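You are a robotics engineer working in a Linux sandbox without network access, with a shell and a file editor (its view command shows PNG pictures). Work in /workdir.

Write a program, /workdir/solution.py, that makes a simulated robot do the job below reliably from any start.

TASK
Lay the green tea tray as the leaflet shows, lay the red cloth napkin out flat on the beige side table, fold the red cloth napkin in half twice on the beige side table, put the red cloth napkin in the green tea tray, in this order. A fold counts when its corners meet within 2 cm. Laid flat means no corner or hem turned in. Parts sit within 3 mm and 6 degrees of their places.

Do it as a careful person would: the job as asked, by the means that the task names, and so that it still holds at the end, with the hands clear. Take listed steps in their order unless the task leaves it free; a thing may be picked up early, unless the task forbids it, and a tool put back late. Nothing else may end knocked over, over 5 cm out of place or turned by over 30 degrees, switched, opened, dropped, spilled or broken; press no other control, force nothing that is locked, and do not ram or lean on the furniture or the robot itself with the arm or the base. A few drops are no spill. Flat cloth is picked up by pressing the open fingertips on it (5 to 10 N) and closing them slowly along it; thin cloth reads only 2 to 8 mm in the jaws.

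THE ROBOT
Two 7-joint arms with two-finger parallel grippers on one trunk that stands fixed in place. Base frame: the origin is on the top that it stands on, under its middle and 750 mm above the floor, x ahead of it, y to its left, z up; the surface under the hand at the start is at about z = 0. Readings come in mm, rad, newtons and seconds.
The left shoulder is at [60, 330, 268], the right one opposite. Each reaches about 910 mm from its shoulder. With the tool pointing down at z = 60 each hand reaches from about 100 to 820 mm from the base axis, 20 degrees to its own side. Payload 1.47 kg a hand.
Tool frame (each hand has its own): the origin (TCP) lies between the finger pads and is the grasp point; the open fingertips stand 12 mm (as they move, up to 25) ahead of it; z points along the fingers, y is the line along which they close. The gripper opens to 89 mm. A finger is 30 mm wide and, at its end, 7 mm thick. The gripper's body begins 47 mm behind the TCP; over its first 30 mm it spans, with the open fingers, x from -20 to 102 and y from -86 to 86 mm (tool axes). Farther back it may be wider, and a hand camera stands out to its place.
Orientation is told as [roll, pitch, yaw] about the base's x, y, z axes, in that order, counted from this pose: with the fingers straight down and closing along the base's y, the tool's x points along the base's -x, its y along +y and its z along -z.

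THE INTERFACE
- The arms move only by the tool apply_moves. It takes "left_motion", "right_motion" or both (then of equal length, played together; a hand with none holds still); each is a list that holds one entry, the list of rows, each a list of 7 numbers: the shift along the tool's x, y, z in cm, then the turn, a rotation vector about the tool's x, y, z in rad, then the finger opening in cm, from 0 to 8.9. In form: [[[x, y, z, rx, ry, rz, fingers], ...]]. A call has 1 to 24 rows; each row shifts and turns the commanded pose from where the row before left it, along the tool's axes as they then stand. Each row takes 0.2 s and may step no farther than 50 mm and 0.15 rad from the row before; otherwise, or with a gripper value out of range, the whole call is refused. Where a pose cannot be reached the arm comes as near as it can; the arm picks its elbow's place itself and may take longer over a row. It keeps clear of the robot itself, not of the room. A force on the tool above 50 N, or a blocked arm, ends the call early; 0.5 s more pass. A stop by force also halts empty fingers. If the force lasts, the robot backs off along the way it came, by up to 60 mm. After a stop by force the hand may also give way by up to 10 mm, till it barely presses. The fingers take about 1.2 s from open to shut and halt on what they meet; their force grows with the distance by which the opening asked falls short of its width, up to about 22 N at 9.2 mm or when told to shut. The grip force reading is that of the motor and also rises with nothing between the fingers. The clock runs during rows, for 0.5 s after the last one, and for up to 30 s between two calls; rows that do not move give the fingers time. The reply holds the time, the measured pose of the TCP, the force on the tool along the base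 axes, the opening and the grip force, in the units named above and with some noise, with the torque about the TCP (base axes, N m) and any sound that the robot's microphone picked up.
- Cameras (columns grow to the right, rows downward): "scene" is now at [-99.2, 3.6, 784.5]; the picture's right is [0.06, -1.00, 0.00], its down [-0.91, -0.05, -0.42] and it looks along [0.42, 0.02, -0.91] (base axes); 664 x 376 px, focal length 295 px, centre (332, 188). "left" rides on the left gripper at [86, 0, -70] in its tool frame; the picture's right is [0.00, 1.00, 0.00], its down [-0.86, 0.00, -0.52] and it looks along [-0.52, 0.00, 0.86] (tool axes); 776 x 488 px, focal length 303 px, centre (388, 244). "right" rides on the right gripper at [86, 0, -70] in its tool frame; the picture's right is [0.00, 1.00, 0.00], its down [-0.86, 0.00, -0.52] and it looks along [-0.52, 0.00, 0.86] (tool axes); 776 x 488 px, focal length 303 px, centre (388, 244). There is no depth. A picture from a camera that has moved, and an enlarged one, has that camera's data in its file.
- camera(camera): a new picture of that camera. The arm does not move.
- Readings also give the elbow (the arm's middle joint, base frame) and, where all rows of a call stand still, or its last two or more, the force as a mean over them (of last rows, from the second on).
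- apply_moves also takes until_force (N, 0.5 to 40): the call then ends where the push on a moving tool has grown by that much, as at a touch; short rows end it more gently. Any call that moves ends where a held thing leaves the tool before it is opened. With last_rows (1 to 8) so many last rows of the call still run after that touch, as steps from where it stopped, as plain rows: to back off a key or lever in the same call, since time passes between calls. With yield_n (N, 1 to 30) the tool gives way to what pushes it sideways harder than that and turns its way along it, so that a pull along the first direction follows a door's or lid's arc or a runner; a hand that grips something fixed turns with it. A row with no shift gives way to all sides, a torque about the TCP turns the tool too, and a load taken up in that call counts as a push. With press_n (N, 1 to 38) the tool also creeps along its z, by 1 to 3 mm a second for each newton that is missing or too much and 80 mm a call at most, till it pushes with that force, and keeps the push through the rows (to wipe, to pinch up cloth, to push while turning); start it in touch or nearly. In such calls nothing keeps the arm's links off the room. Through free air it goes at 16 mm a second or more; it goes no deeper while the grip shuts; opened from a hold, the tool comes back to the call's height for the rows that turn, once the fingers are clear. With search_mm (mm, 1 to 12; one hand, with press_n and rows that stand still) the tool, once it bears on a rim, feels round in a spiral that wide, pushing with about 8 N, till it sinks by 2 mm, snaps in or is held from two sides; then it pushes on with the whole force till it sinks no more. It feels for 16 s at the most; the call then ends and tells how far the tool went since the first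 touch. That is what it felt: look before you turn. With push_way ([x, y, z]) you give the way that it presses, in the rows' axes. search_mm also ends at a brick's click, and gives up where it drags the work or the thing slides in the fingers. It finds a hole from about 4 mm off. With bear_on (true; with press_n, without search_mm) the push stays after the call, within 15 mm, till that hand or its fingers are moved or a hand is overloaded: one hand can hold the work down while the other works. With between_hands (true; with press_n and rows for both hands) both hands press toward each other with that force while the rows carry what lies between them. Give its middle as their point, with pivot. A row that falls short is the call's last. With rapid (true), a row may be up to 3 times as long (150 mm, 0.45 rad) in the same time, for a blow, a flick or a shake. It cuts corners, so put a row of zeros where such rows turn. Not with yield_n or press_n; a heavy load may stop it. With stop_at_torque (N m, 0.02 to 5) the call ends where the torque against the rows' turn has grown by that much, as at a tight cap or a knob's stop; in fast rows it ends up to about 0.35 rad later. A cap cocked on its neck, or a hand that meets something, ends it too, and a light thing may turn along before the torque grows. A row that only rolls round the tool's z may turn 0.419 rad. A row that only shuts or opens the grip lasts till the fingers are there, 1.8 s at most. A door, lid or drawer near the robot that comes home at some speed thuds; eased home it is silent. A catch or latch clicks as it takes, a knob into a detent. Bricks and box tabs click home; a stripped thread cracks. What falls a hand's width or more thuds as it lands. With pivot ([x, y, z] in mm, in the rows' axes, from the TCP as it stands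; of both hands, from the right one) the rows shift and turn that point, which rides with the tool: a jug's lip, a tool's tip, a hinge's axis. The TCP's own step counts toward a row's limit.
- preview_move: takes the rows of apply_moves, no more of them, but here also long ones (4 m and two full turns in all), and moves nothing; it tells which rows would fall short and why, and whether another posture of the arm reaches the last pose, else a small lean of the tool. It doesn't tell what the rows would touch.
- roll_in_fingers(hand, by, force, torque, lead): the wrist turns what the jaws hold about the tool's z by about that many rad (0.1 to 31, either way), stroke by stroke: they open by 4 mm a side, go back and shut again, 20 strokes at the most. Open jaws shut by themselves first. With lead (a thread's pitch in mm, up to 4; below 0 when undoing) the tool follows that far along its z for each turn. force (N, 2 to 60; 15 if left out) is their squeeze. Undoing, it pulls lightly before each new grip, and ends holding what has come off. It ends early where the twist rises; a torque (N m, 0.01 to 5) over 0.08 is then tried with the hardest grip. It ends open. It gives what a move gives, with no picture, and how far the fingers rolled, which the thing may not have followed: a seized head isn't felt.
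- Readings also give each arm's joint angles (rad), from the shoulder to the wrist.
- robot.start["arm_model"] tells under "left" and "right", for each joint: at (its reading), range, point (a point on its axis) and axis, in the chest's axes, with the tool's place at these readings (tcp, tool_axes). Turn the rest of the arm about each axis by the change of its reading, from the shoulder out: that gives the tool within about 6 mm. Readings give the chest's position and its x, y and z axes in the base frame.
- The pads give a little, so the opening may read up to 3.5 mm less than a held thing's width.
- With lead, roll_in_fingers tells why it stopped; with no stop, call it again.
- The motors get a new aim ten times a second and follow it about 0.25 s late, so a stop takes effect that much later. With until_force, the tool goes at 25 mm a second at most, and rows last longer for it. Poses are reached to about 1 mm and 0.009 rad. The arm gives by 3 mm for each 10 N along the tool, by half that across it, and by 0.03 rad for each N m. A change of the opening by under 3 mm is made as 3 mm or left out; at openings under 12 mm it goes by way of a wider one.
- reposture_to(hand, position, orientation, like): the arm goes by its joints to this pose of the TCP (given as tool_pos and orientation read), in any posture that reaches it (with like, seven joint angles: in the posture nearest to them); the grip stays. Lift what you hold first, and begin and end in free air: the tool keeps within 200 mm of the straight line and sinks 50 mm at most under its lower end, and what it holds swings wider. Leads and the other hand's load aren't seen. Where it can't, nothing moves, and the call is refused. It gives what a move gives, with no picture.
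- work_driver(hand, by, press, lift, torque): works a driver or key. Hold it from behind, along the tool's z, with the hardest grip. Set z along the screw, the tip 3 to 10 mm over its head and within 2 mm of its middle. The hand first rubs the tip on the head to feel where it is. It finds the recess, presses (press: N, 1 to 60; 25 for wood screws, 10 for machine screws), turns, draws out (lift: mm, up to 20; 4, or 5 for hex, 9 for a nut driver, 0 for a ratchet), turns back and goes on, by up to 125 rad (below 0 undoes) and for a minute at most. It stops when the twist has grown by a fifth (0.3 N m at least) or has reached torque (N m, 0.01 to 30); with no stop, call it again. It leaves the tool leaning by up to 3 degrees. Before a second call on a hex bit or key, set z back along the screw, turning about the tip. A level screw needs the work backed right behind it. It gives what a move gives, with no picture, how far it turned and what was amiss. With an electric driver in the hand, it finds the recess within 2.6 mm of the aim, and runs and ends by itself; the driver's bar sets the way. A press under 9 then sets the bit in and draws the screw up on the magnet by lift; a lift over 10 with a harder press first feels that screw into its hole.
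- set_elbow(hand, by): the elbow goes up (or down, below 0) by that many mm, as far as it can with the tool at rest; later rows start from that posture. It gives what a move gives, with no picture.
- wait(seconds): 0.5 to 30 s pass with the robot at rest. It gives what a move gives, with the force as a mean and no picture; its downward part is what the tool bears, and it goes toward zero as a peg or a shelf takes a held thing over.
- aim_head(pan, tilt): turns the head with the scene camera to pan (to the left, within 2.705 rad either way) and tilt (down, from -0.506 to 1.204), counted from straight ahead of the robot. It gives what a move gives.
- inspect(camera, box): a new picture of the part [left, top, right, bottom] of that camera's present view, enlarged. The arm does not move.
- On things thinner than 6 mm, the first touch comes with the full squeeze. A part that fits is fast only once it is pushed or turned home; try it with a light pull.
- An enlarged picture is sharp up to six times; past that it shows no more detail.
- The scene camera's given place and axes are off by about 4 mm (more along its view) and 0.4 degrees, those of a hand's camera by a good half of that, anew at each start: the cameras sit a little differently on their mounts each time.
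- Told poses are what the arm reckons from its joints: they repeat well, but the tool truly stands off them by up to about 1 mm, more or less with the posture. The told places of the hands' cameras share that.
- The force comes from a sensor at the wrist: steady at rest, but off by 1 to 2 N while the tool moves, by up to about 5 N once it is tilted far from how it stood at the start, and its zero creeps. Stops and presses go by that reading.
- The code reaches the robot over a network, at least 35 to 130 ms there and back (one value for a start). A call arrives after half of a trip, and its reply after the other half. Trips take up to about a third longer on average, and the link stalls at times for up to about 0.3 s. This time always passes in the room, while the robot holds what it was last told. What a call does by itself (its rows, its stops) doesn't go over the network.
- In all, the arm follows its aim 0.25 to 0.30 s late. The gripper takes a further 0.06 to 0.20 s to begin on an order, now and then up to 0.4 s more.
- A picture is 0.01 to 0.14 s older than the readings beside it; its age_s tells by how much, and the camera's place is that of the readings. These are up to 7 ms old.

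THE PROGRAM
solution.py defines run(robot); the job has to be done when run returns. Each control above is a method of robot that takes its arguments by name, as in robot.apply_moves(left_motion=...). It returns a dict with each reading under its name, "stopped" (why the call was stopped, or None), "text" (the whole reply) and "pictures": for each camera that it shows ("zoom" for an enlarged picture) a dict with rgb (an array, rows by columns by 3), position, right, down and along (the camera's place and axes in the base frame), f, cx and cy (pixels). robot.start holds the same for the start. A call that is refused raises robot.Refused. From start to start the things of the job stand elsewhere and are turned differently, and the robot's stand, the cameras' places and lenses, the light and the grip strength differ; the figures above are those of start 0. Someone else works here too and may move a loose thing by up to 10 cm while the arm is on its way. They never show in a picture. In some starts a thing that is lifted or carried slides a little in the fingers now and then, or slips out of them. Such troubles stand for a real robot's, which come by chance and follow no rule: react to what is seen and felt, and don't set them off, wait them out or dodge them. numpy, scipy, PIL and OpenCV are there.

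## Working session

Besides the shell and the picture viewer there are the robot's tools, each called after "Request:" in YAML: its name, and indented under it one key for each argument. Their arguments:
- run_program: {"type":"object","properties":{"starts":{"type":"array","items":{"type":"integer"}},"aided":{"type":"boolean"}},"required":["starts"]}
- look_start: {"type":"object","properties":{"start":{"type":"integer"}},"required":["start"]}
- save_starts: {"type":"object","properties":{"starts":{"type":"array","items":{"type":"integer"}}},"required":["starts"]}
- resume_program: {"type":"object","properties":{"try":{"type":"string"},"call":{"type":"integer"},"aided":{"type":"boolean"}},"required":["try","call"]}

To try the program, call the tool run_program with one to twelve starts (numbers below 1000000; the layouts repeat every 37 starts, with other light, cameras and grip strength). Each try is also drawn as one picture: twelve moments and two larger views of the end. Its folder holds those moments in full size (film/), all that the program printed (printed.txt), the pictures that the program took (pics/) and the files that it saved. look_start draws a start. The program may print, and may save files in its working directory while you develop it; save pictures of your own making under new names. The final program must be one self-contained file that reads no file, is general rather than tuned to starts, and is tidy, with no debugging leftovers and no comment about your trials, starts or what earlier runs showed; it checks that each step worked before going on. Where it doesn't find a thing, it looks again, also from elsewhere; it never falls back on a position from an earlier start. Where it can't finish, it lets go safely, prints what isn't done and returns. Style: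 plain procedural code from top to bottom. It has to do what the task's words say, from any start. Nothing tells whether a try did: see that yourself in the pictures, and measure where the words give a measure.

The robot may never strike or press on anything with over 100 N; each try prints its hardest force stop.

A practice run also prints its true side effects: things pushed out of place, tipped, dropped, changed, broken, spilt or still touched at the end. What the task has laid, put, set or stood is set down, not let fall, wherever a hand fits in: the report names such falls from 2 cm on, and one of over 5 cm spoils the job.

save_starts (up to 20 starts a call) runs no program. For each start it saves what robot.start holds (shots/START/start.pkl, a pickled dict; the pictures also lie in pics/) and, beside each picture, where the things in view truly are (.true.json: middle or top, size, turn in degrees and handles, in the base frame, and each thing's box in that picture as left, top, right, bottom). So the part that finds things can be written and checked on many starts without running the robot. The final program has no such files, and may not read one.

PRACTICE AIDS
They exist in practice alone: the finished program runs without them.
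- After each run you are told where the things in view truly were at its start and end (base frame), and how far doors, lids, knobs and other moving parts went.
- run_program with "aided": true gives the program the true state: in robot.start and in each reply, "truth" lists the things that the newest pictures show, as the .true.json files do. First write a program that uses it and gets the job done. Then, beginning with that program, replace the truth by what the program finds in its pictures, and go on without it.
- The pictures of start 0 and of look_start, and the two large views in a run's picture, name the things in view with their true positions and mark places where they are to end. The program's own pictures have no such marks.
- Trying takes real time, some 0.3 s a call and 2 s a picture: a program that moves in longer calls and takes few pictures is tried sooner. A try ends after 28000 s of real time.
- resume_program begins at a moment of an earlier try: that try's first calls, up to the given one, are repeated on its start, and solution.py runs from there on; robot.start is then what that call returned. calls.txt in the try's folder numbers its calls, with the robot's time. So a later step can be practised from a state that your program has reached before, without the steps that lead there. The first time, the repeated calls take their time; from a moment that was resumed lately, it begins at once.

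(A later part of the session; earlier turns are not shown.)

```bash
cd /workdir && cat src/cloth.py
```

```text
# ---------------------------------------------------------------- handling cloth

def slack(hand, xy, z=30.0):
    """How far points are inside the space where a hand that points down may work at any yaw."""
    x, y = np.moveaxis(np.asarray(xy, float), -1, 0)
    (far, left), (row_x, row_y) = now["table"][1], now["row"][:2]
    own, other = (np.hypot(x - 60, y - 330 * s) for s in ((1, -1) if hand == "left" else (-1, 1)))
    leaflet = np.hypot(np.maximum(now["leaflet"][0] - x, 0), np.maximum(y - now["leaflet"][1], 0))
    beaker = np.hypot(x - row_x, y - row_y - RING_PITCH)
    nearest = 219 + (0.2 * max(640 - left, 0) if hand == "left" else 0)
    return np.min([reach_at(z) - 12 - own, own - nearest + 0.12 * z, other - 187 + 0.06 * z, far - 120 - x, left - 115 - y, leaflet - 110, beaker - 145, y - row_y - 180, x - 165], 0)


def off_arm(p, hand, q):
    """How far points p are from an arm that reaches from its shoulder to points q."""
    arm, to_p = q - SHOULDER[hand], p - SHOULDER[hand]
    along = np.clip((arm * to_p).sum(-1) / (arm * arm).sum(-1), 0, 1)
    return np.linalg.norm(to_p - along[..., None] * arm, axis=-1)


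def both_fit(left, right, least=225.0):
    """Whether the hands can work at these points, each clear of the other and of its arm."""
    return min(slack("left", left), slack("right", right), np.linalg.norm(left - right) - least, off_arm(left, "right", right) - 165, off_arm(right, "left", left) - 165) > 0


def work_spot():
    return np.array([390.0, np.clip(now["row"][1] + 470, 40.0, 190.0)])


def find_lane(sides, half, path, wish, turns, size, goal, weights=(0.03, 0.03)):
    """Where to lay hanging cloth of a size down: the end of the way, its direction, and the path shortened to fit."""
    ends = mesh((180, now["row"][1] + 180), now["table"][1] - 110, 10.0, 0.0)[..., :2].reshape(-1, 2)
    best = (-np.inf,)
    for way in wish + np.unique([turns, np.negative(turns)]):
        rims = [in_frame(ends, way, -back, side * size[1] / 2) for back in (0, size[0]) for side in (-1, 1)]
        lies = np.min([np.maximum(slack("left", p), slack("right", p)) for p in rims], 0)
        merit = 0.25 * np.minimum(lies, 25) - abs(in_frame(ends, way, -size[0] / 2, 0.0) - goal) @ weights - 7 * abs(way - wish)
        for scale in (1.0, 0.94, 0.88, 0.82, 0.76):
            free = np.full(len(ends), np.inf)
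            for back, z in path:
                spots = {h: in_frame(ends, way, -back * scale, side * half) for h, side in sides.items()}
                clear = [off_arm(spots[a], b, spots[b]) - min(150, 1.75 * half) for a in spots for b in spots if a != b]
                free = np.min([free, *clear, *(slack(h, p, z + TIP) for h, p in spots.items())], 0)
            total = merit + 2 * np.minimum(free, 2) + 110 * scale
            if total.max() > best[0]:
                best = total.max(), ends[total.argmax()], way, [(back * scale, z) for back, z in path], free[total.argmax()], lies[total.argmax()]
    note("lane", best[1], best[2], best[3][0], "free", best[4], "lies", best[5])
    return best[1:4]


def fingertips(hand):
    return position(hand) + TIP * attitude(hand)[:, 2]


def held_at(tips, lean):
    return {"p": tips - TIP * tool(0.0, lean)[:, 2], "lean": lean}


def unwrapped(hand, p, yaw):
    return azimuth(hand, p) - twist(hand, p, yaw)


def either_way(hand, p, yaw, turn, later, other=None):
    """Of a yaw at p and its opposite, the one that leaves the wrist most room for a turn and the points that follow.

    The hand's camera is kept from facing the point where the other hand works close by.
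    """
    def spare(y):
        first = twist(hand, p, y)
        crowded = other is not None and np.linalg.norm(other - p) < 240 and unit(p - other) @ heading(y) > 0.45
        return min(3 * (np.pi - abs(first - np.pi)) - 0.7, 0.9, *(np.pi - abs(azimuth(hand, q) - y - turn - np.pi) for q in later)) - crowded

    return max((unwrapped(hand, p, yaw + k * np.pi) for k in (0, 1)), key=lambda y: spare(y) - 0.02 * wrist_travel(hand, p, y))


def bear(holds, frames, step=25.0):
    """Carry cloth through frames (middle, direction, half the hands' distance, height of the fingertips).

    holds gives each hand's side of the direction, its yaw against it and its lean along it. Returns whether all still hold.
    """
    paths = {hand: [] for hand in holds}
    for middle, way, half, z in frames:
        for hand, (side, yaw, lean) in holds.items():
            tips = at(in_frame(middle, way, 0.0, side * half), z)
            yaw = np.clip(way + yaw, azimuth(hand, tips) - 2 * np.pi + 0.4, azimuth(hand, tips) - 0.4)
            paths[hand].append({**held_at(tips, lean_to(way, lean)), "yaw": yaw})
    return glide(paths, step) and all(width(h) > 1.2 for h in holds)


def lane_ends(lane, aside):
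    return [in_frame(lane[0], lane[1], -back, aside) for back in (0, lane[2][0][0])]


def held_line(sides, lane):
    """The middle between the hands' fingertips, the way that they face (within half a turn of a lane's) and half their distance."""
    left, right = fingertips("left")[:2], fingertips("right")[:2]
    way = np.arctan2(*(left - right)[::-1]) - sides["left"] * np.pi / 2
    return (left + right) / 2, lane[1] + wrap(way - lane[1]), np.linalg.norm(left - right) / 2


def lifting(middle, way, half, lane, new_half):
    """Frames that lift cloth from where it is held to the start of a lane."""
    end, new_way, path = lane
    first, last = np.r_[middle, way, half, min(path[0][1], 150)], np.r_[end - path[0][0] * heading(new_way), new_way, new_half, path[0][1]]
    steps = np.linspace(first, last, 2 + int(abs(new_way - way) / 0.5))
    return [(s[:2], *s[2:]) for s in steps]


def landing(lane, half):
    end, way, path = lane
    return [(end - back * heading(way), way, half, z) for back, z in path[1:]]


def apart(hand, by):
    """Where a hand is after it has gone away from the other one by some distance."""
    return position(hand) + by * unit(at(position(hand) - position("left" if hand == "right" else "right"), 0.0))


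def pinch(spots, gap, top=4.0, inward=0.0):
    """Press the open fingertips on the cloth, close them along it and lift a little. Returns the widths that they hold."""
    move({h: [{"p": at(xy, position(h)[2]), "grip": gap}, {"p": at(xy, top + tips_ahead(gap) + 12), "step": 25}] for h, xy in spots.items()})
    press_down(spots, PRESS)
    move({h: [{"p": apart(h, -inward), "grip": 14.0, "rows": int(gap / 6)}] for h in spots}, press_n=PRESS)
    weak = list(spots)
    for _ in range(3):
        move({h: [{"grip": 6.0}] for h in weak}, press_n=PRESS)
        move({h: [{"grip": 0.0}] for h in weak})
        weak = [h for h in weak if now["reply"][h + "_grip_force"] < 15]
        if not weak:
            break
    move({h: [{"p": position(h) + [0, 0, 8], "step": 8}] for h in spots})
    note("pinch", {h: (width(h), now["reply"][h + "_grip_force"], gap) for h in spots})
    return np.array([width(h) for h in spots])


def stretch(most):
    """Draw the hands apart until the cloth between them is taut; returns how far apart they then are."""
    left, right = position("left"), position("right")
    more = unit(left - right) * (most - np.linalg.norm(left - right)) / 2
    move({"left": [{"p": left + more}], "right": [{"p": right - more}]}, 5.0, until_force=2.5)
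    return np.linalg.norm(position("left") - position("right"))


def leave(hands, way, gap=22.0, ahead=25.0):
    """Open the fingers and go off the cloth, ahead and up."""
    move({h: [{"grip": gap, "rows": 2}] for h in hands})
    move({h: [{"p": position(h) + at(ahead * heading(way), 25), "step": 12}, {"p": position(h) + at(ahead * heading(way), 95)}] for h in hands})


def press_down(hands, press):
    """Bring the fingertips down on the cloth and press."""
    for hand in hands:
        go(hand, p=at(position(hand), tips_ahead(width(hand)) - 6), step=3, options={"until_force": 3.0})
    move({h: [{"rows": 3}] for h in hands}, press_n=press)


def unpinch(hands, gap, outward=0.0, lift=90.0):
    """Open the fingers along the table, which spreads the pinched ridge out again, and lift them."""
    press_down(hands, 5.0)
    move({h: [{"p": apart(h, outward), "grip": gap, "rows": int(gap / 6)}, {"rows": 2}] for h in hands}, press_n=5.0)
    move({h: [{"p": position(h) + [0, 0, 20], "step": 10}, {"p": position(h) + [0, 0, lift]}] for h in hands})


def give_up_hold(hands):
    """Lower what the hands still hold to the table and let it go."""
    note("GIVE UP", [width(h) for h in hands])
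    now.update(folds=[], creases=[], held=[])
    glide({h: [{"p": at(position(h), min(position(h)[2], 60.0))}] for h in hands}, 25.0)
    leave(hands, 0.0, 40.0, 0.0)


def hover(hand, xy, yaw, gap):
    """Go above a point of the napkin and look at it from there."""
    rise(hand, 110.0)
    travel(hand, at(xy, 120.0), yaw, then=[{"p": at(xy, 27.0)}], grip=gap)
    grid = mesh(xy - 130, xy + 130, CELL, 2.0)
    return shape_of(grid, *cloth_layers(keep(tag("hover_" + hand[0]), picture(hand)), grid))


def make_way(xy):
    """Before both hands go to their points: take the right one out of the left one's way to xy."""
    if np.linalg.norm(np.linspace(position("left")[:2], xy, 20) - position("right")[:2], axis=1).min() < 260:
        park("right")


def draw_in(xy):
    """Press on the napkin where it lies too close to a shoulder or a wall, and slide it toward the open."""
    hand = min(HANDS, key=lambda h: reach(h, xy))
    shift = work_spot() + [0, 110] - xy
    way = np.arctan2(*shift[::-1]) if reach(hand, xy) > 260 else azimuth(hand, xy)
    lean = lean_to(way, 0.4)
    take_turn(hand)
    rise(hand, HOVER)
    travel(hand, at(xy + 90 * heading(way), 130.0), way + np.pi, grip=14.0)
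    glide({hand: [held_at(at(xy, z), lean) for z in (90.0, 45.0)]})
    down = {"push_way": (attitude(hand).T @ [0, 0, -1]).tolist()}
    go(hand, p=position(hand) - [0, 0, 45], step=4, options={"until_force": 2.5})
    go(hand, p=position(hand) + at(120 * unit(heading(way) + unit(shift)), 0.0), step=12, options={"press_n": 4.0, **down})
    go(hand, p=position(hand) + [0, 0, 90])
    now["napkin"] = now["napkin"] + 110 * unit(heading(way) + unit(shift))


def view_napkin():
    """The napkin's shape from above, in as many views as it takes to see all of it."""
    (_, right), (far, left) = now["table"]
    grid = mesh((-20, max(right, now["row"][1] - 160)), (far - 12, left - 12), CELL, 2.0)
    searches = [(250, left - 220), work_spot(), (500, left - 220), (330, now["row"][1] + 100)]
    layers, aim, looks = np.zeros((3,) + grid.shape[:2]), now["napkin"], 0
    while True:
        hand = "left" if aim[1] > now["row"][1] + 200 else "right"
        spot = np.array([max(aim[0], 340.0), min(aim[1], left - 170)]) - SHOULDER[hand]
        spot = at(SHOULDER[hand] + unit(spot) * min(np.linalg.norm(spot), 540.0), 410.0)
        take_turn(hand)
        rise(hand, HOVER)
        travel(hand, spot, azimuth(hand, spot) + np.pi, lean=lean_to(azimuth(hand, spot), -0.2), grip=OPEN)
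        pic = picture(hand)
        seen = np.array(cloth_layers(pic, grid))
        layers = np.where(seen[2] > 0, seen, layers)
        shape = shape_of(grid, layers[0], layers[1], layers[2] > 0)
        if shape is None and not searches:
            raise RuntimeError("the napkin was not found")
        looks += shape is not None
        if shape is not None and (shape["hidden"].mean() < 0.01 or looks == 3):
            now["napkin"] = shape["middle"]
            saw(pic, shape)
            return shape
        aim = searches.pop(0) if shape is None else shape["middle"] + 90 * unit(shape["outline"][shape["hidden"]].mean(0) - shape["middle"])


# ---------------------------------------------------------------- laying the napkin flat

def grips_of(shape, hems):
    """Places near the rim where a ridge can be pinched up along the weave: what each lies on, and what it is worth."""
    tips, grips = tips_of(shape), []
    corners = [t["p"] for t in tips if t["square"] > 0.55]
    for tip in tips:
        for side in (-1, 1):
            ridge = tip["way"] - side * np.pi / 4
            if tip["square"] > 0.55:
                grips.append({"p": in_frame(tip["p"], ridge, 13.0, side * 38.0), "ridge": ridge, "on": "corner", "worth": 0.4 * tip["square"]})
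            elif tip["angle"] < 2.0:
                grips.append({"p": in_frame(tip["p"], ridge, 12.0, side * 27.0), "ridge": ridge, "on": "tip", "worth": 0.3 * tip["square"] - 0.2})
    for hem in hems:
        count = len(hem["points"])
        for i in np.linspace(1, count - 2, count // 4 + 2).astype(int):
            to_corner = min((np.linalg.norm(hem["points"][i] - c) for c in corners), default=200.0)
            if to_corner > 60:
                worth = min(count / 30, 1.0) * (0.35 + 0.3 * (85 < to_corner < 190)) - 0.1
                grips.append({"p": hem["points"][i] + 13 * heading(hem["ways"][i]), "ridge": hem["ways"][i], "on": "hem", "worth": worth})
    points, ways, _ = rim_of(shape)
    for p, way in zip(points[::6], ways[::6]):
        spot = p + 20 * heading(way)
        if all(np.linalg.norm(spot - c) > 60 for c in corners):
            ridge = way + wrap(4 * (weave_at(shape, spot) - way)) / 4
            grips.append({"p": spot, "ridge": ridge, "on": "cloth", "worth": -0.25 * any(np.linalg.norm(spot - t["p"]) < 45 for t in tips)})
    for grip in grips:
        grip["cover"] = read(shape, "patch", in_frame(grip["p"], grip["ridge"], [[-8], [0], [12]], [-22, -15, 15, 22])).mean()
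        if any(np.cos(grip["ridge"] - way) < -0.8 for way in now["folds"] + now["creases"]):
            grip.update(on="cloth", worth=-0.5)
    return [g for g in grips if g["cover"] > 0.8]


def come_over(hand, shape, grip, yaw, gap):
    """Hover over a grip and return its place as seen from there; None if the napkin no longer lies as it did."""
    closer = hover(hand, grip["p"], yaw, gap)
    if closer is None:
        return None
    window = mesh(grip["p"] - 45, grip["p"] + 45, 3.0, 0.0)[..., :2].reshape(-1, 2)
    shifts = mesh((-12, -12), (12.1, 12.1), 1.5, 0.0)[..., :2].reshape(-1, 2)
    misfit = sum(abs(read(closer, layer, window + shifts[:, None]) - read(shape, layer, window)).mean(1) for layer in ("patch", "stripes"))
    best = np.argmin(misfit + 0.0005 * np.linalg.norm(shifts, axis=1))
    note("closer", hand, shifts[best], misfit[best])
    return grip["p"] + shifts[best] if misfit[best] < 0.22 else None


def facing(shape, left, right):
    """For two points of the rim: the way from the napkin's body to the line through them, and each hand's side of that way."""
    line = np.arctan2(*(left - right)[::-1])
    side = 1 if (left - shape["middle"]) @ heading(line - np.pi / 2) > 0 else -1
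    return line - side * np.pi / 2, {"left": side, "right": -side}


def pinch_up(spots, gap):
    """Pinch crumpled cloth, again and wider where the fingers come up empty. Returns whether all hands hold it."""
    for more in (0.0, 10.0):
        pinch(spots, gap + more, 22.0)
        spots = {h: xy for h, xy in spots.items() if width(h) < 1.3}
        if not spots:
            return True
    return False


def hang(shape, grip):
    """Lift the napkin by one grip until it hangs free, and draw it out along the table."""
    p, gap = grip["p"], 34.0 if grip["on"] == "tip" else 40.0
    hand = "left"
    lane = find_lane({hand: 0}, 0.0, HANG, -np.pi / 2, np.arange(0, 1.0, 0.15), (380, 120), work_spot())
    end, way, path = lane
    turn = wrap(way - np.arctan2(*(p - shape["middle"])[::-1]))
    yaw = either_way(hand, p, grip["ridge"], turn, [end - path[0][0] * heading(way), end])
    take_turn(hand)
    p = come_over(hand, shape, grip, yaw, gap)
    if p is None:
        return
    holds = {hand: (0, yaw + turn - way, 0.0)}
    now.update(folds=[], creases=[], held=[])
    if not (pinch_up({hand: p}, gap) and bear(holds, lifting(p, way - turn, 0.0, lane, 0.0), 45.0) and bear(holds, landing(lane, 0.0), 32.0)):
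        return give_up_hold([hand])
    leave([hand], way, 30.0, 20.0)
    now["napkin"] = end - 170 * heading(way)


def ready_hands(shape, grips, half, gap, turns=(0, 0.15, 0.3, 0.45)):
    """Choose a lane for spreading, and bring both hands over their grips. Returns the lane, spots and holds, or None."""
    way, sides = facing(shape, *(g["p"] for g in grips.values()))
    lane = find_lane(sides, half, SPREAD, (1 - sides["left"]) * np.pi / 2, turns, (SIDE, SIDE), work_spot())
    spots, holds, turn = {}, {}, wrap(lane[1] - way)
    make_way(grips["left"]["p"])
    for hand, other in (HANDS, HANDS[::-1]):
        yaw = either_way(hand, grips[hand]["p"], grips[hand]["ridge"], turn, lane_ends(lane, sides[hand] * half), grips[other]["p"])
        spots[hand], holds[hand] = come_over(hand, shape, grips[hand], yaw, gap), (sides[hand], yaw + turn - lane[1], 0.0)
        if spots[hand] is None:
            return None
    return lane, spots, holds


def spread(shape, grips):
    """Lift the napkin by two grips, draw it taut between them and lay it down, folded there, with its body trailing."""
    ready = ready_hands(shape, grips, 142.0, 38.0)
    if ready is None:
        return
    lane, spots, holds = ready
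    sides = {h: holds[h][0] for h in HANDS}
    now.update(folds=[], creases=[], held=[])
    half = np.linalg.norm(spots["left"] - spots["right"]) / 2
    if not (pinch_up(spots, 38.0) and bear(holds, lifting(*held_line(sides, lane), lane, min(half - 4, 130)), 35.0)):
        return give_up_hold(HANDS)
    half = stretch(320.0) / 2 - 4
    if half > 153:
        lane = find_lane(sides, 190.0, DIAGONAL, lane[1], (0, 0.15, 0.3, 0.45), (250, 300), work_spot())
        bear(holds, [(lane[0] - lane[2][0][0] * heading(lane[1]), lane[1], half, lane[2][0][1])])
        half = stretch(410.0) / 2 - 4
    note("taut", 2 * half + 8)
    film("taut")
    if not bear(holds, landing(lane, half)):
        return give_up_hold(HANDS)
    leave(HANDS, lane[1], 30.0, 15.0)
    now["napkin"], now["creases"] = lane[0] - 125 * heading(lane[1]), [lane[1]]


def spread_by_hem(shape, grips):
    """Lift the napkin by a hem that lies straight, and lay it down again with its body trailing.

    From the second time on it is laid aslant, so that the hems at its sides can be taken next.
    """
    span = np.linalg.norm(grips["left"]["p"] - grips["right"]["p"])
    ready = ready_hands(shape, grips, span / 2 - 8, 44.0, (0.66, 0.78) if now["held"] else (0, 0.15, 0.3, 0.45))
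    if ready is None:
        return
    lane, spots, holds = ready
    if pinch(spots, 44.0, 12.0, 17.0).min() < 1.3:
        return unpinch(HANDS, 44.0, 20.0)
    now.update(folds=[], creases=[])
    middle, way, half = held_line({h: holds[h][0] for h in HANDS}, lane)
    if not bear(holds, lifting(middle, way, half, lane, half), 35.0):
        return give_up_hold(HANDS)
    half = stretch(span + 30) / 2 - 3
    note("taut", 2 * half + 6, "span", span)
    film("taut")
    if not bear(holds, landing(lane, half)):
        return give_up_hold(HANDS)
    now["held"] = [w + lane[1] - way for w in now["held"]] + [lane[1]]
    unpinch(HANDS, 44.0, 24.0)
    now["napkin"] = lane[0] - 140 * heading(lane[1])


def rate_pair(shape, hemmed, left, right):
    """How promising it is to spread the napkin by two grips, the least distance for the hands, and the way to do it."""
    span, (way, _) = np.linalg.norm(left["p"] - right["p"]), facing(shape, left["p"], right["p"])
    ease = 0.2 * (left["p"] - right["p"])[1] / span - 0.7 * sum(np.cos(w - way) > 0.8 for w in now["held"][-4:])
    if span < 255 and all(g["on"] in ("corner", "hem") and np.cos(g["ridge"] - way) < -0.95 for g in (left, right)):
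        line = np.linspace(left["p"], right["p"], 20) + 13 * heading(way)
        if np.mean(np.linalg.norm(line[:, None] - hemmed, axis=-1).min(1) < 16) > 0.62:
            return 3.0 + span / 100 + 0.5 * sum(g["on"] == "corner" for g in (left, right)) + ease, 172.0, spread_by_hem
    folded = max((shape["outline"] - left["p"]) @ heading(way)) * np.clip(5 * (shape["share"] - 0.45), 0, 1)
    return min(span, 290) / 200 + left["worth"] + right["worth"] + ease - folded / 110, 200.0, spread


def unfold(shape):
    """One step toward a flat napkin: spread it by a hem, else by two grips far apart, else hang it by one."""
    hems = hems_of(shape)
    grips, hemmed = grips_of(shape, hems), np.vstack([shape["middle"]] + [h["points"] for h in hems])
    near = {h: [g for g in grips if slack(h, g["p"]) > 0] for h in HANDS}
    couples = [(a, b) for a in near["left"] for b in near["right"] if np.linalg.norm(a["p"] - b["p"]) > 172 and a["p"][1] > b["p"][1] - 30]
    choices = sorted(((*rate_pair(shape, hemmed, a, b), a, b) for a, b in couples), key=lambda c: -c[0])
    for value, least, step, left, right in choices:
        if shape["share"] > 0.235 and both_fit(left["p"], right["p"], least):
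            note(step.__name__.upper(), value, [(g["p"], g["on"], round(g["worth"], 2)) for g in (left, right)])
            return step(shape, {"left": left, "right": right})
    grip = max(grips, key=lambda g: g["worth"] + 0.7 * (g["on"] in ("tip", "corner")) + g["cover"] + 0.01 * min(slack("left", g["p"]), 5)
               + (np.linalg.norm(g["p"] - shape["middle"]) - 0.5 * np.linalg.norm(g["p"] - work_spot())) / 300)
    note("HANG", grip["p"], grip["on"], grip["worth"], slack("left", grip["p"]))
    if slack("left", grip["p"]) > 0:
        return hang(shape, grip)
    draw_in(grip["p"])


def lies_flat(shape):
    corners = [t for t in tips_of(shape) if t["square"] > 0.75 and t["angle"] < 1.95]
    return len(corners) == 4 and shape["share"] > 0.935
```

```bash
cd /workdir && cat src/base.py src/arm.py
```

```text
import time

import cv2
import numpy as np
from scipy import ndimage
from scipy.optimize import least_squares
from scipy.spatial.transform import Rotation

HANDS = ("left", "right")
SHOULDER = {"left": np.array([60.0, 330.0]), "right": np.array([60.0, -330.0])}
DOWN = np.diag([-1.0, 1.0, -1.0])
OPEN = 89.0
PARTS = {
    "pot": {"rims": ((27.0, 48.0), (25.0, 48.0)), "height": 48.0, "width": 54.0, "tips": 20.0, "sink": 0.0, "seat": 0.0},
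    "lid": {"rims": ((28.0, 9.0),), "height": 30.0, "width": 16.0, "tips": 16.0, "sink": 7.0, "on": "pot", "seat": 41.0},
    "holder": {"rims": ((30.0, 15.0), (22.5, 15.0)), "height": 15.0, "width": 60.0, "tips": 8.5, "sink": 0.0, "seat": 0.0},
    "beaker": {"rims": ((27.8, 76.0), (25.5, 76.0)), "height": 76.0, "width": 55.0, "tips": 50.0, "sink": 11.0, "on": "holder", "seat": 5.0},
}
RING = ((36.55, 0.0), (34.25, 0.0))
RING_PITCH = 78.9
SPOKE = np.linspace(-6.0, 6.0, 97)
RING_AHEAD = 107.5
TRAY = (157.5, 125.0)
TRAY_FLOOR = 4.0
FOREARM = (78.0, 48.0)
SETTING = (("pot", 1), ("lid", 1), ("holder", 0), ("holder", 2), ("beaker", 0), ("beaker", 2))
HOVER = 140.0
REACH = 670.0
SIDE = 315.0
MARGIN = 47.0
CELL = 1.5
TIP = 24.0
PRESS = 7.0
# Ways of laying hanging cloth down: the distance before the end and the height of the fingertips.
HANG = ((470, 440), (430, 400), (130, 100), (35, 25), (0, 8))
SPREAD = ((370, 308), (325, 274), (190, 148), (60, 26), (0, 7))
DIAGONAL = ((280, 245), (235, 205), (140, 110), (50, 26), (0, 7))
FOLD = ((260, 178), (215, 148), (130, 110), (50, 45), (20, 22), (0, 20))
now = {"wood": {}, "mount": {}, "parts": [], "laid": [], "cloth": []}


def rot(v):
    return Rotation.from_rotvec(v).as_matrix()


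def rotvec(m):
    return Rotation.from_matrix(m).as_rotvec()


def wrap(a):
    return (a + np.pi) % (2 * np.pi) - np.pi


def unit(v):
    v = np.asarray(v, float)
    return v / (np.linalg.norm(v) + 1e-12)


def heading(a):
    return np.array([np.cos(a), np.sin(a)])


def at(xy, z):
    return np.array([xy[0], xy[1], z], float)


def pairs(items):
    return zip(items[:-1], items[1:])


def call(name, **args):
    reply = getattr(now["robot"], name)(**args)
    now["reply"] = {**now["reply"], **reply}
    return reply


def position(hand):
    return np.array(now["reply"][hand + "_tool_pos"], float)


def attitude(hand):
    return Rotation.from_euler("xyz", now["reply"][hand + "_orientation"]).as_matrix() @ DOWN


def width(hand):
    return now["reply"][hand + "_gripper_width"]


def force(hand):
    return np.array(now["reply"][hand + "_wrist_force"], float)


def azimuth(hand, p):
    d = np.asarray(p)[:2] - SHOULDER[hand]
    return np.arctan2(d[1], d[0])


def tool(yaw, lean=(0.0, 0.0)):
    """Tool axes for a hand that points down, turned by yaw, then leant by a level rotation vector."""
    return rot([lean[0], lean[1], 0.0]) @ rot([0.0, 0.0, yaw]) @ DOWN


def lean_to(way, angle):
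    """The lean that takes the wrist toward a direction."""
    return angle * heading(way + np.pi / 2)


def yaw_and_lean(hand):
    r = attitude(hand)
    axis = np.cross([0.0, 0.0, -1.0], r[:, 2])
    lean = unit(axis) * np.arccos(np.clip(-r[2, 2], -1, 1))
    level = rot(-lean) @ r
    return np.arctan2(-level[1, 0], -level[0, 0]), lean[:2]


def twist(hand, p, yaw):
    """How far the wrist is from its stop: both 0 and 2 pi are out of range."""
    return (azimuth(hand, p) - yaw) % (2 * np.pi)


def joints(hand):
    return np.array(now["reply"][hand + "_joint angles"], float)


def skeleton(hand, angles):
    """For given joint angles: a point on each joint's axis, the axes, and the tool's place and axes."""
    model = now["arm"][hand]
    turned, shift, points, axes = np.eye(3), np.zeros(3), [], []
    for point, axis, change in zip(model["point"], model["axis"], np.asarray(angles) - model["at"]):
        points.append(turned @ point + shift)
        axes.append(turned @ axis)
        turn = rot(unit(axes[-1]) * change)
        turned, shift = turn @ turned, turn @ (shift - points[-1]) + points[-1]
    return np.array(points) + now["chest"], np.array(axes), turned @ model["tcp"] + shift + now["chest"], turned @ model["tool_axes"]


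def plan(hand, stops):
    """Unwrapped states [x, y, z, yaw, lean x, lean y, opening], from the present one through the stops."""
    p = position(hand)
    yaw, lean = yaw_and_lean(hand)
    wrist = now["reply"][hand + "_joint angles"][6]
    w = np.pi + (wrist if hand == "right" else -wrist)
    yaw = azimuth(hand, p) - w + wrap(yaw - azimuth(hand, p) + w)
    states = [np.array([*p, yaw, *lean, now["grip"][hand]])]
    for stop in stops:
        s = states[-1].copy()
        s[:3] = stop.get("p", s[:3])
        if "yaw" in stop:
            s[3] = azimuth(hand, s) - twist(hand, s, stop["yaw"])
        s[3] += stop.get("turn", 0.0)
        s[4:6] = stop.get("lean", s[4:6])
        s[6] = stop.get("grip", s[6])
        states.append(s)
    return states


def rows_for(hand, states):
    rows = []
    for a, b in pairs(states):
        ra, rb = tool(a[3], a[4:6]), tool(b[3], b[4:6])
        rows.append([*(ra.T @ (b[:3] - a[:3]) / 10), *rotvec(ra.T @ rb), b[6] / 10])
    return [[float(v) for v in row] for row in rows]


def move(paths, step=45.0, **options):
    """Move one hand or both through lists of stops (dicts of p, yaw, lean, grip, step, rows)."""
    plans = {h: plan(h, stops) for h, stops in paths.items()}
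    tracks = {h: [plans[h][0]] for h in plans}
    for k in range(max(len(s) for s in paths.values())):
        count = 1
        for h, stops in paths.items():
            if k < len(stops):
                d = plans[h][k + 1] - plans[h][k]
                turn = np.hypot(d[3], np.linalg.norm(d[4:6]))
                count = max(count, np.linalg.norm(d[:3]) / stops[k].get("step", step), turn / 0.14, stops[k].get("rows", 1))
        count = int(np.ceil(count - 1e-6))
        for h in plans:
            a, b = plans[h][min(k, len(paths[h]))], plans[h][min(k + 1, len(paths[h]))]
            tracks[h] += [a + (b - a) * (i + 1) / count for i in range(count)]
    rows = {h: rows_for(h, tracks[h]) for h in plans}
    total = len(next(iter(rows.values())))
    for i in range(0, total, 24):
        reply = call("apply_moves", **{h + "_motion": [rows[h][i:i + 24]] for h in rows}, **options)
        for h in rows:
            now["grip"][h] = float(tracks[h][min(i + 24, total)][6])
        if reply["stopped"]:
            break
    return reply


def go(hand, step=45.0, options=None, **stop):
    return move({hand: [stop]}, step, **(options or {}))


def picture(camera):
    return as_mounted(camera, call("camera", camera=camera)["pictures"][camera])


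def as_mounted(camera, pic):
    return remounted({**pic, "camera": camera}, now["mount"].get(camera, np.zeros(6)))


def project(pic, points):
    d = np.asarray(points, float) - pic["position"]
    depth = np.maximum(d @ pic["along"], 1e-3)
    return np.stack([pic["cx"] + pic["f"] * (d @ pic["right"]) / depth, pic["cy"] + pic["f"] * (d @ pic["down"]) / depth], -1)


def rays(pic, pixels):
    pixels = np.asarray(pixels, float)
    u, v = (pixels[..., :1] - pic["cx"]) / pic["f"], (pixels[..., 1:] - pic["cy"]) / pic["f"]
    return u * pic["right"] + v * pic["down"] + pic["along"]


def on_plane(pic, pixels, z=0.0):
    d = rays(pic, pixels)
    return pic["position"] + d * ((z - pic["position"][2]) / d[..., 2:])


def zoom(camera, pic, points, margin=8):
    uv = project(pic, points)
    h, w = pic["rgb"].shape[:2]
    lo, hi = np.maximum(uv.min(0) - margin, 0), np.minimum(uv.max(0) + margin, [w, h])
    return as_mounted(camera, call("inspect", camera=camera, box=[int(v) for v in (*lo, *hi)])["pictures"]["zoom"])


def begin(robot):
    now.update(robot=robot, reply=robot.start, arm=robot.start["arm_model"], chest=np.array(robot.start["chest position"], float))
    now["grip"] = {h: OPEN if width(h) > 85 else (0.0 if robot.start[h + "_grip_force"] > 5 else width(h)) for h in HANDS}


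# ---------------------------------------------------------------- the arms in the room

def tips_ahead(gap):
    """How far the fingertips stand ahead of the TCP at an opening."""
    return 25.7 - 55.0 * (1 - np.sqrt(1 - ((gap / 2 - 8) / 55.0) ** 2))


def reach(hand, p):
    return np.linalg.norm(np.asarray(p)[:2] - SHOULDER[hand])


def reach_at(z):
    """How far from its shoulder a hand that points down reaches at a height."""
    return 76.0 + np.sqrt(649.0 ** 2 - (z - 21.0) ** 2)


def turnable(hand, p, yaw, margin=0.3):
    return margin < twist(hand, p, yaw) < 2 * np.pi - margin


def wrist_travel(hand, p, yaw):
    return abs(twist(hand, p, yaw) - twist(hand, position(hand), yaw_and_lean(hand)[0]))


def easy_yaw(hand, p, wish=None):
    """A yaw at p that the wrist can take: near a wish if there is one, and with little turning."""
    yaws = [y for y in np.arange(-np.pi, np.pi, 0.05) if turnable(hand, p, y, 0.5)]
    return min(yaws, key=lambda y: (0 if wish is None else abs(wrap(y - wish))) + 0.1 * wrist_travel(hand, p, y))


def follow(hand, angles, p, axes, swing=0.0):
    """The least change of the joints toward a nearby pose, with a swing of the elbow that leaves the tool alone."""
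    points, pivots, tcp, tool_axes = skeleton(hand, angles)
    jacobian = np.vstack([np.cross(pivots, tcp - points).T / 300, pivots.T])
    idle = np.linalg.svd(jacobian)[2][-1]
    sideways = np.cross(pivots[:3], points[3] - points[:3]).T @ idle[:3] @ np.cross([0, 0, 1], tcp - points[0])
    error = np.r_[(p - tcp) / 300, rotvec(axes @ tool_axes.T)]
    return angles + np.linalg.pinv(jacobian, 0.02) @ error + swing * np.sign(sideways) * idle


def ease(hand, angles):
    """How well an arm stands: its forearm off the side wall, its elbow upright and its joints off their stops."""
    points, pivots, tcp, _ = skeleton(hand, angles)
    wall = now["table"][1][1] - (points[3][1] + FOREARM[0] * pivots[3][1] + FOREARM[1])
    aside = (points[3] - points[0])[:2] @ heading(azimuth(hand, tcp) + np.pi / 2)
    return min(wall, 25.0) - 0.05 * abs(aside) - 4 * abs(angles[2]) - 100 * max(abs(angles[6]) - 2.95, 0)


def mind_elbow(hand, stops, enough=20.0, sway=None):
    """Before a move: swing the elbow to where the whole way through the stops is easiest. Returns how easy it then is."""
    track = []
    for a, b in pairs(plan(hand, stops)):
        track += list(np.linspace(a, b, int(max(np.linalg.norm(b[:3] - a[:3]) / 50, abs(b[3] - a[3]) / 0.3)) + 2)[1:])

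    def merit(angles):
        values = []
        for s in track:
            angles = follow(hand, angles, s[:3], tool(s[3], s[4:6]))
            values.append(ease(hand, angles))
        return min(values)

    start = joints(hand)
    _, _, p, axes = skeleton(hand, start)
    sway = sway or 4 + 0.15 * max(p[2] - 80, 0)
    choices = [(merit(start) + 4, None)]
    for swing in (-0.2, 0.2) if choices[0][0] < enough + 4 else ():
        angles = start
        for k in range(1, 9):
            angles = follow(hand, follow(hand, angles, p, axes, swing), p, axes)
            if np.linalg.norm(skeleton(hand, (start + angles) / 2)[2] - p) > sway or ease(hand, angles) < min(ease(hand, start), 5):
                break
            choices.append((merit(angles) - 0.2 * k, angles))
    angles = max(choices, key=lambda c: c[0])[1]
    note("elbow", hand, choices[0][0] - 4, max(c[0] for c in choices), position(hand), start, angles) if angles is not None or choices[0][0] < 12 else 0
    if angles is not None:
        call("reposture_to", hand=hand, position=position(hand).tolist(), orientation=now["reply"][hand + "_orientation"], like=angles.tolist())
    return merit(joints(hand))


def glide(paths, step=35.0):
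    """Move one hand or both stop by stop, setting an elbow anew where the next stretches ask for it."""
    ahead = {h: stops + [{"p": at(stops[-1]["p"], max(stops[-1]["p"][2], 120.0))}] for h, stops in paths.items()}
    for k in range(len(next(iter(paths.values())))):
        for _ in range(4):
            if min([mind_elbow(h, ahead[h][k:k + 3], enough=10.0, sway=5.0) for h in paths]) > 2:
                break
            if move({h: [{"p": 0.75 * position(h) + 0.25 * paths[h][k]["p"]}] for h in paths}, step)["stopped"]:
                return False
        if move({h: stops[k:k + 1] for h, stops in paths.items()}, step)["stopped"]:
            return False
    return True


def straighten(hand):
    """Bring an elbow that leans far to one side back over the arm."""
    angles = joints(hand)
    if abs(angles[2]) > 1.3 and abs(angles[1]) > 0.5:
        side = 1 if hand == "right" else -1
        spot = np.array([460.0, -260.0 * side, 440.0])
        wrist = 2.3 * np.sign(angles[6])
        yaw = wrap(azimuth(hand, spot) - np.pi - side * wrist)
        go(hand, p=at(position(hand), spot[2]))
        like = [side * azimuth(hand, spot), -0.2, 0.0, 1.7, 0.0, 1.6, wrist]
        call("reposture_to", hand=hand, position=spot.tolist(), orientation=[0.0, 0.0, float(yaw)], like=[float(v) for v in like])


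def obstacles(but=None):
    """Everything that a hand might meet, as rows of x, y, radius and height."""
    lo, hi = now["table"]
    rows = [(*p["foot"][:2], 31.0, p["foot"][2] + PARTS[p["kind"]]["height"]) for p in now["parts"] + now["laid"] if p is not but]
    rows += [(*xy, 8.0, 60.0) for xy in now["cloth"]]
    rows += [(hi[0] + 15, y, 15.0, 2000.0) for y in np.arange(lo[1], hi[1], 15)]
    rows += [(x, hi[1] + 15, 15.0, 2000.0) for x in np.arange(-100, hi[0], 15)]
    rows += [(*SHOULDER[h], 70.0, 330.0) for h in HANDS]
    if "row" in now:
        x, y = now["row"][:2]
        rows += [(x + 70 + 0.36 * z, y + d, 5.0, z + 25) for z in range(0, 260, 25) for d in range(-280, 290, 15)]
        rows += [(x - RING_AHEAD + a * TRAY[0], y + b * TRAY[1], 6.0, 20.0) for t in np.linspace(-1, 1, 25) for a, b in ((t, 1), (t, -1), (1, t), (-1, t))]
    return np.array(rows)


def room(p, yaw, gap, things, tilt=0.0):
    """The least level distance between a hand, upright or tilted toward its camera, and the things that reach up to it."""
    local = (things[:, :2] - p[:2]) @ tool(yaw)[:2, :2]
    boxes = ((-15, 15, gap / 2 + 9, -25), (-15, 15, gap / 2 + 22, 10), (-14, 14, 89, 35), (-40, 40, 54, 45), (0, 106, 48, 52), (-60, 0, 30, 76))
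    least = 100.0
    for back, front, half, above in boxes:
        tall = things[:, 3] > p[2] + above - tilt * front
        dx = np.maximum(back + tilt * above - local[tall, 0], local[tall, 0] - front - tilt * (above + 30))
        dy = abs(local[tall, 1]) - half
        distance = np.hypot(np.maximum(dx, 0), np.maximum(dy, 0)) + np.minimum(np.maximum(dx, dy), 0)
        least = np.min(distance - things[tall, 2], initial=least)
    return least


def roomy_yaw(hand, p, gap, things, tilt=0.0):
    yaws = [y for y in np.arange(-np.pi, np.pi, 0.1) if turnable(hand, p, y, 0.4)]
    return max(yaws, key=lambda y: min(room(p, y, gap, things, tilt), 25.0) - 1.5 * wrist_travel(hand, p, y))


def route(hand, p, yaw, **stop):
    """Stops on the way to a pose; near the walls and the leaflet the hand draws back and does its turning in the open."""
    here, things = position(hand), obstacles()
    things = things[things[:, 3] > min(here[2], p[2]) + 42]
    direct = [dict(stop, p=p, yaw=yaw)]
    a, b = plan(hand, direct)
    rooms = [room(s[:3], s[3], OPEN, things) for s in np.linspace(a, b, 16)]
    if min(rooms) > min(rooms[0] - 3, rooms[-1] - 3, 20):
        return direct
    hi = now["table"][1]
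    x_most = min(hi[0] - 190, now["row"][0] - 80 if "row" in now else hi[0])
    opens = [np.clip(q, [290, -2000, 0], [x_most if q[1] < hi[1] - 480 else hi[0] - 190, hi[1] - 160, 2000]) for q in (here, p)]
    opens[0][0] = opens[1][0] = min(opens[0][0], opens[1][0])
    return [{"p": opens[0]}, dict(stop, p=opens[1], turn=b[3] - a[3]), {"p": p}]


def travel(hand, p, yaw, then=(), **stop):
    """Go through free air to a pose, with the elbow set for the way there and for the stops that are to follow."""
    stop.setdefault("lean", (0.0, 0.0))
    for _ in range(3):
        mind_elbow(hand, route(hand, p, yaw, **stop) + list(then))
        before = width(hand)
        move({hand: route(hand, p, yaw, **stop)})
        if np.linalg.norm(position(hand) - p) < 6 or ("grip" not in stop and width(hand) < before - 3):
            return
        go(hand, p=position(hand) + at(60 * unit(SHOULDER[hand] + [300, 0] - position(hand)[:2]), 30), step=20)
    raise RuntimeError(f"the {hand} arm is held up on its way")


def rise(hand, z):
    if position(hand)[2] < z - 3:
        if position(hand)[2] > 80:
            mind_elbow(hand, [{"p": at(position(hand), z)}], enough=10.0)
        go(hand, p=at(position(hand), z))


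def park(hand):
    """Take a hand out of the other's way and out of the head camera's sight of the table's middle."""
    spot = np.array([400.0, min(now["table"][1][1] - 190, 520.0), 320.0]) if hand == "left" else np.array([330.0, -470.0, 320.0])
    if np.linalg.norm(position(hand) - spot) > 10:
        rise(hand, HOVER)
        travel(hand, spot, easy_yaw(hand, spot))


def take_turn(hand):
    """Park the other hand, so that this one has the table to itself."""
    park("left" if hand == "right" else "right")
```

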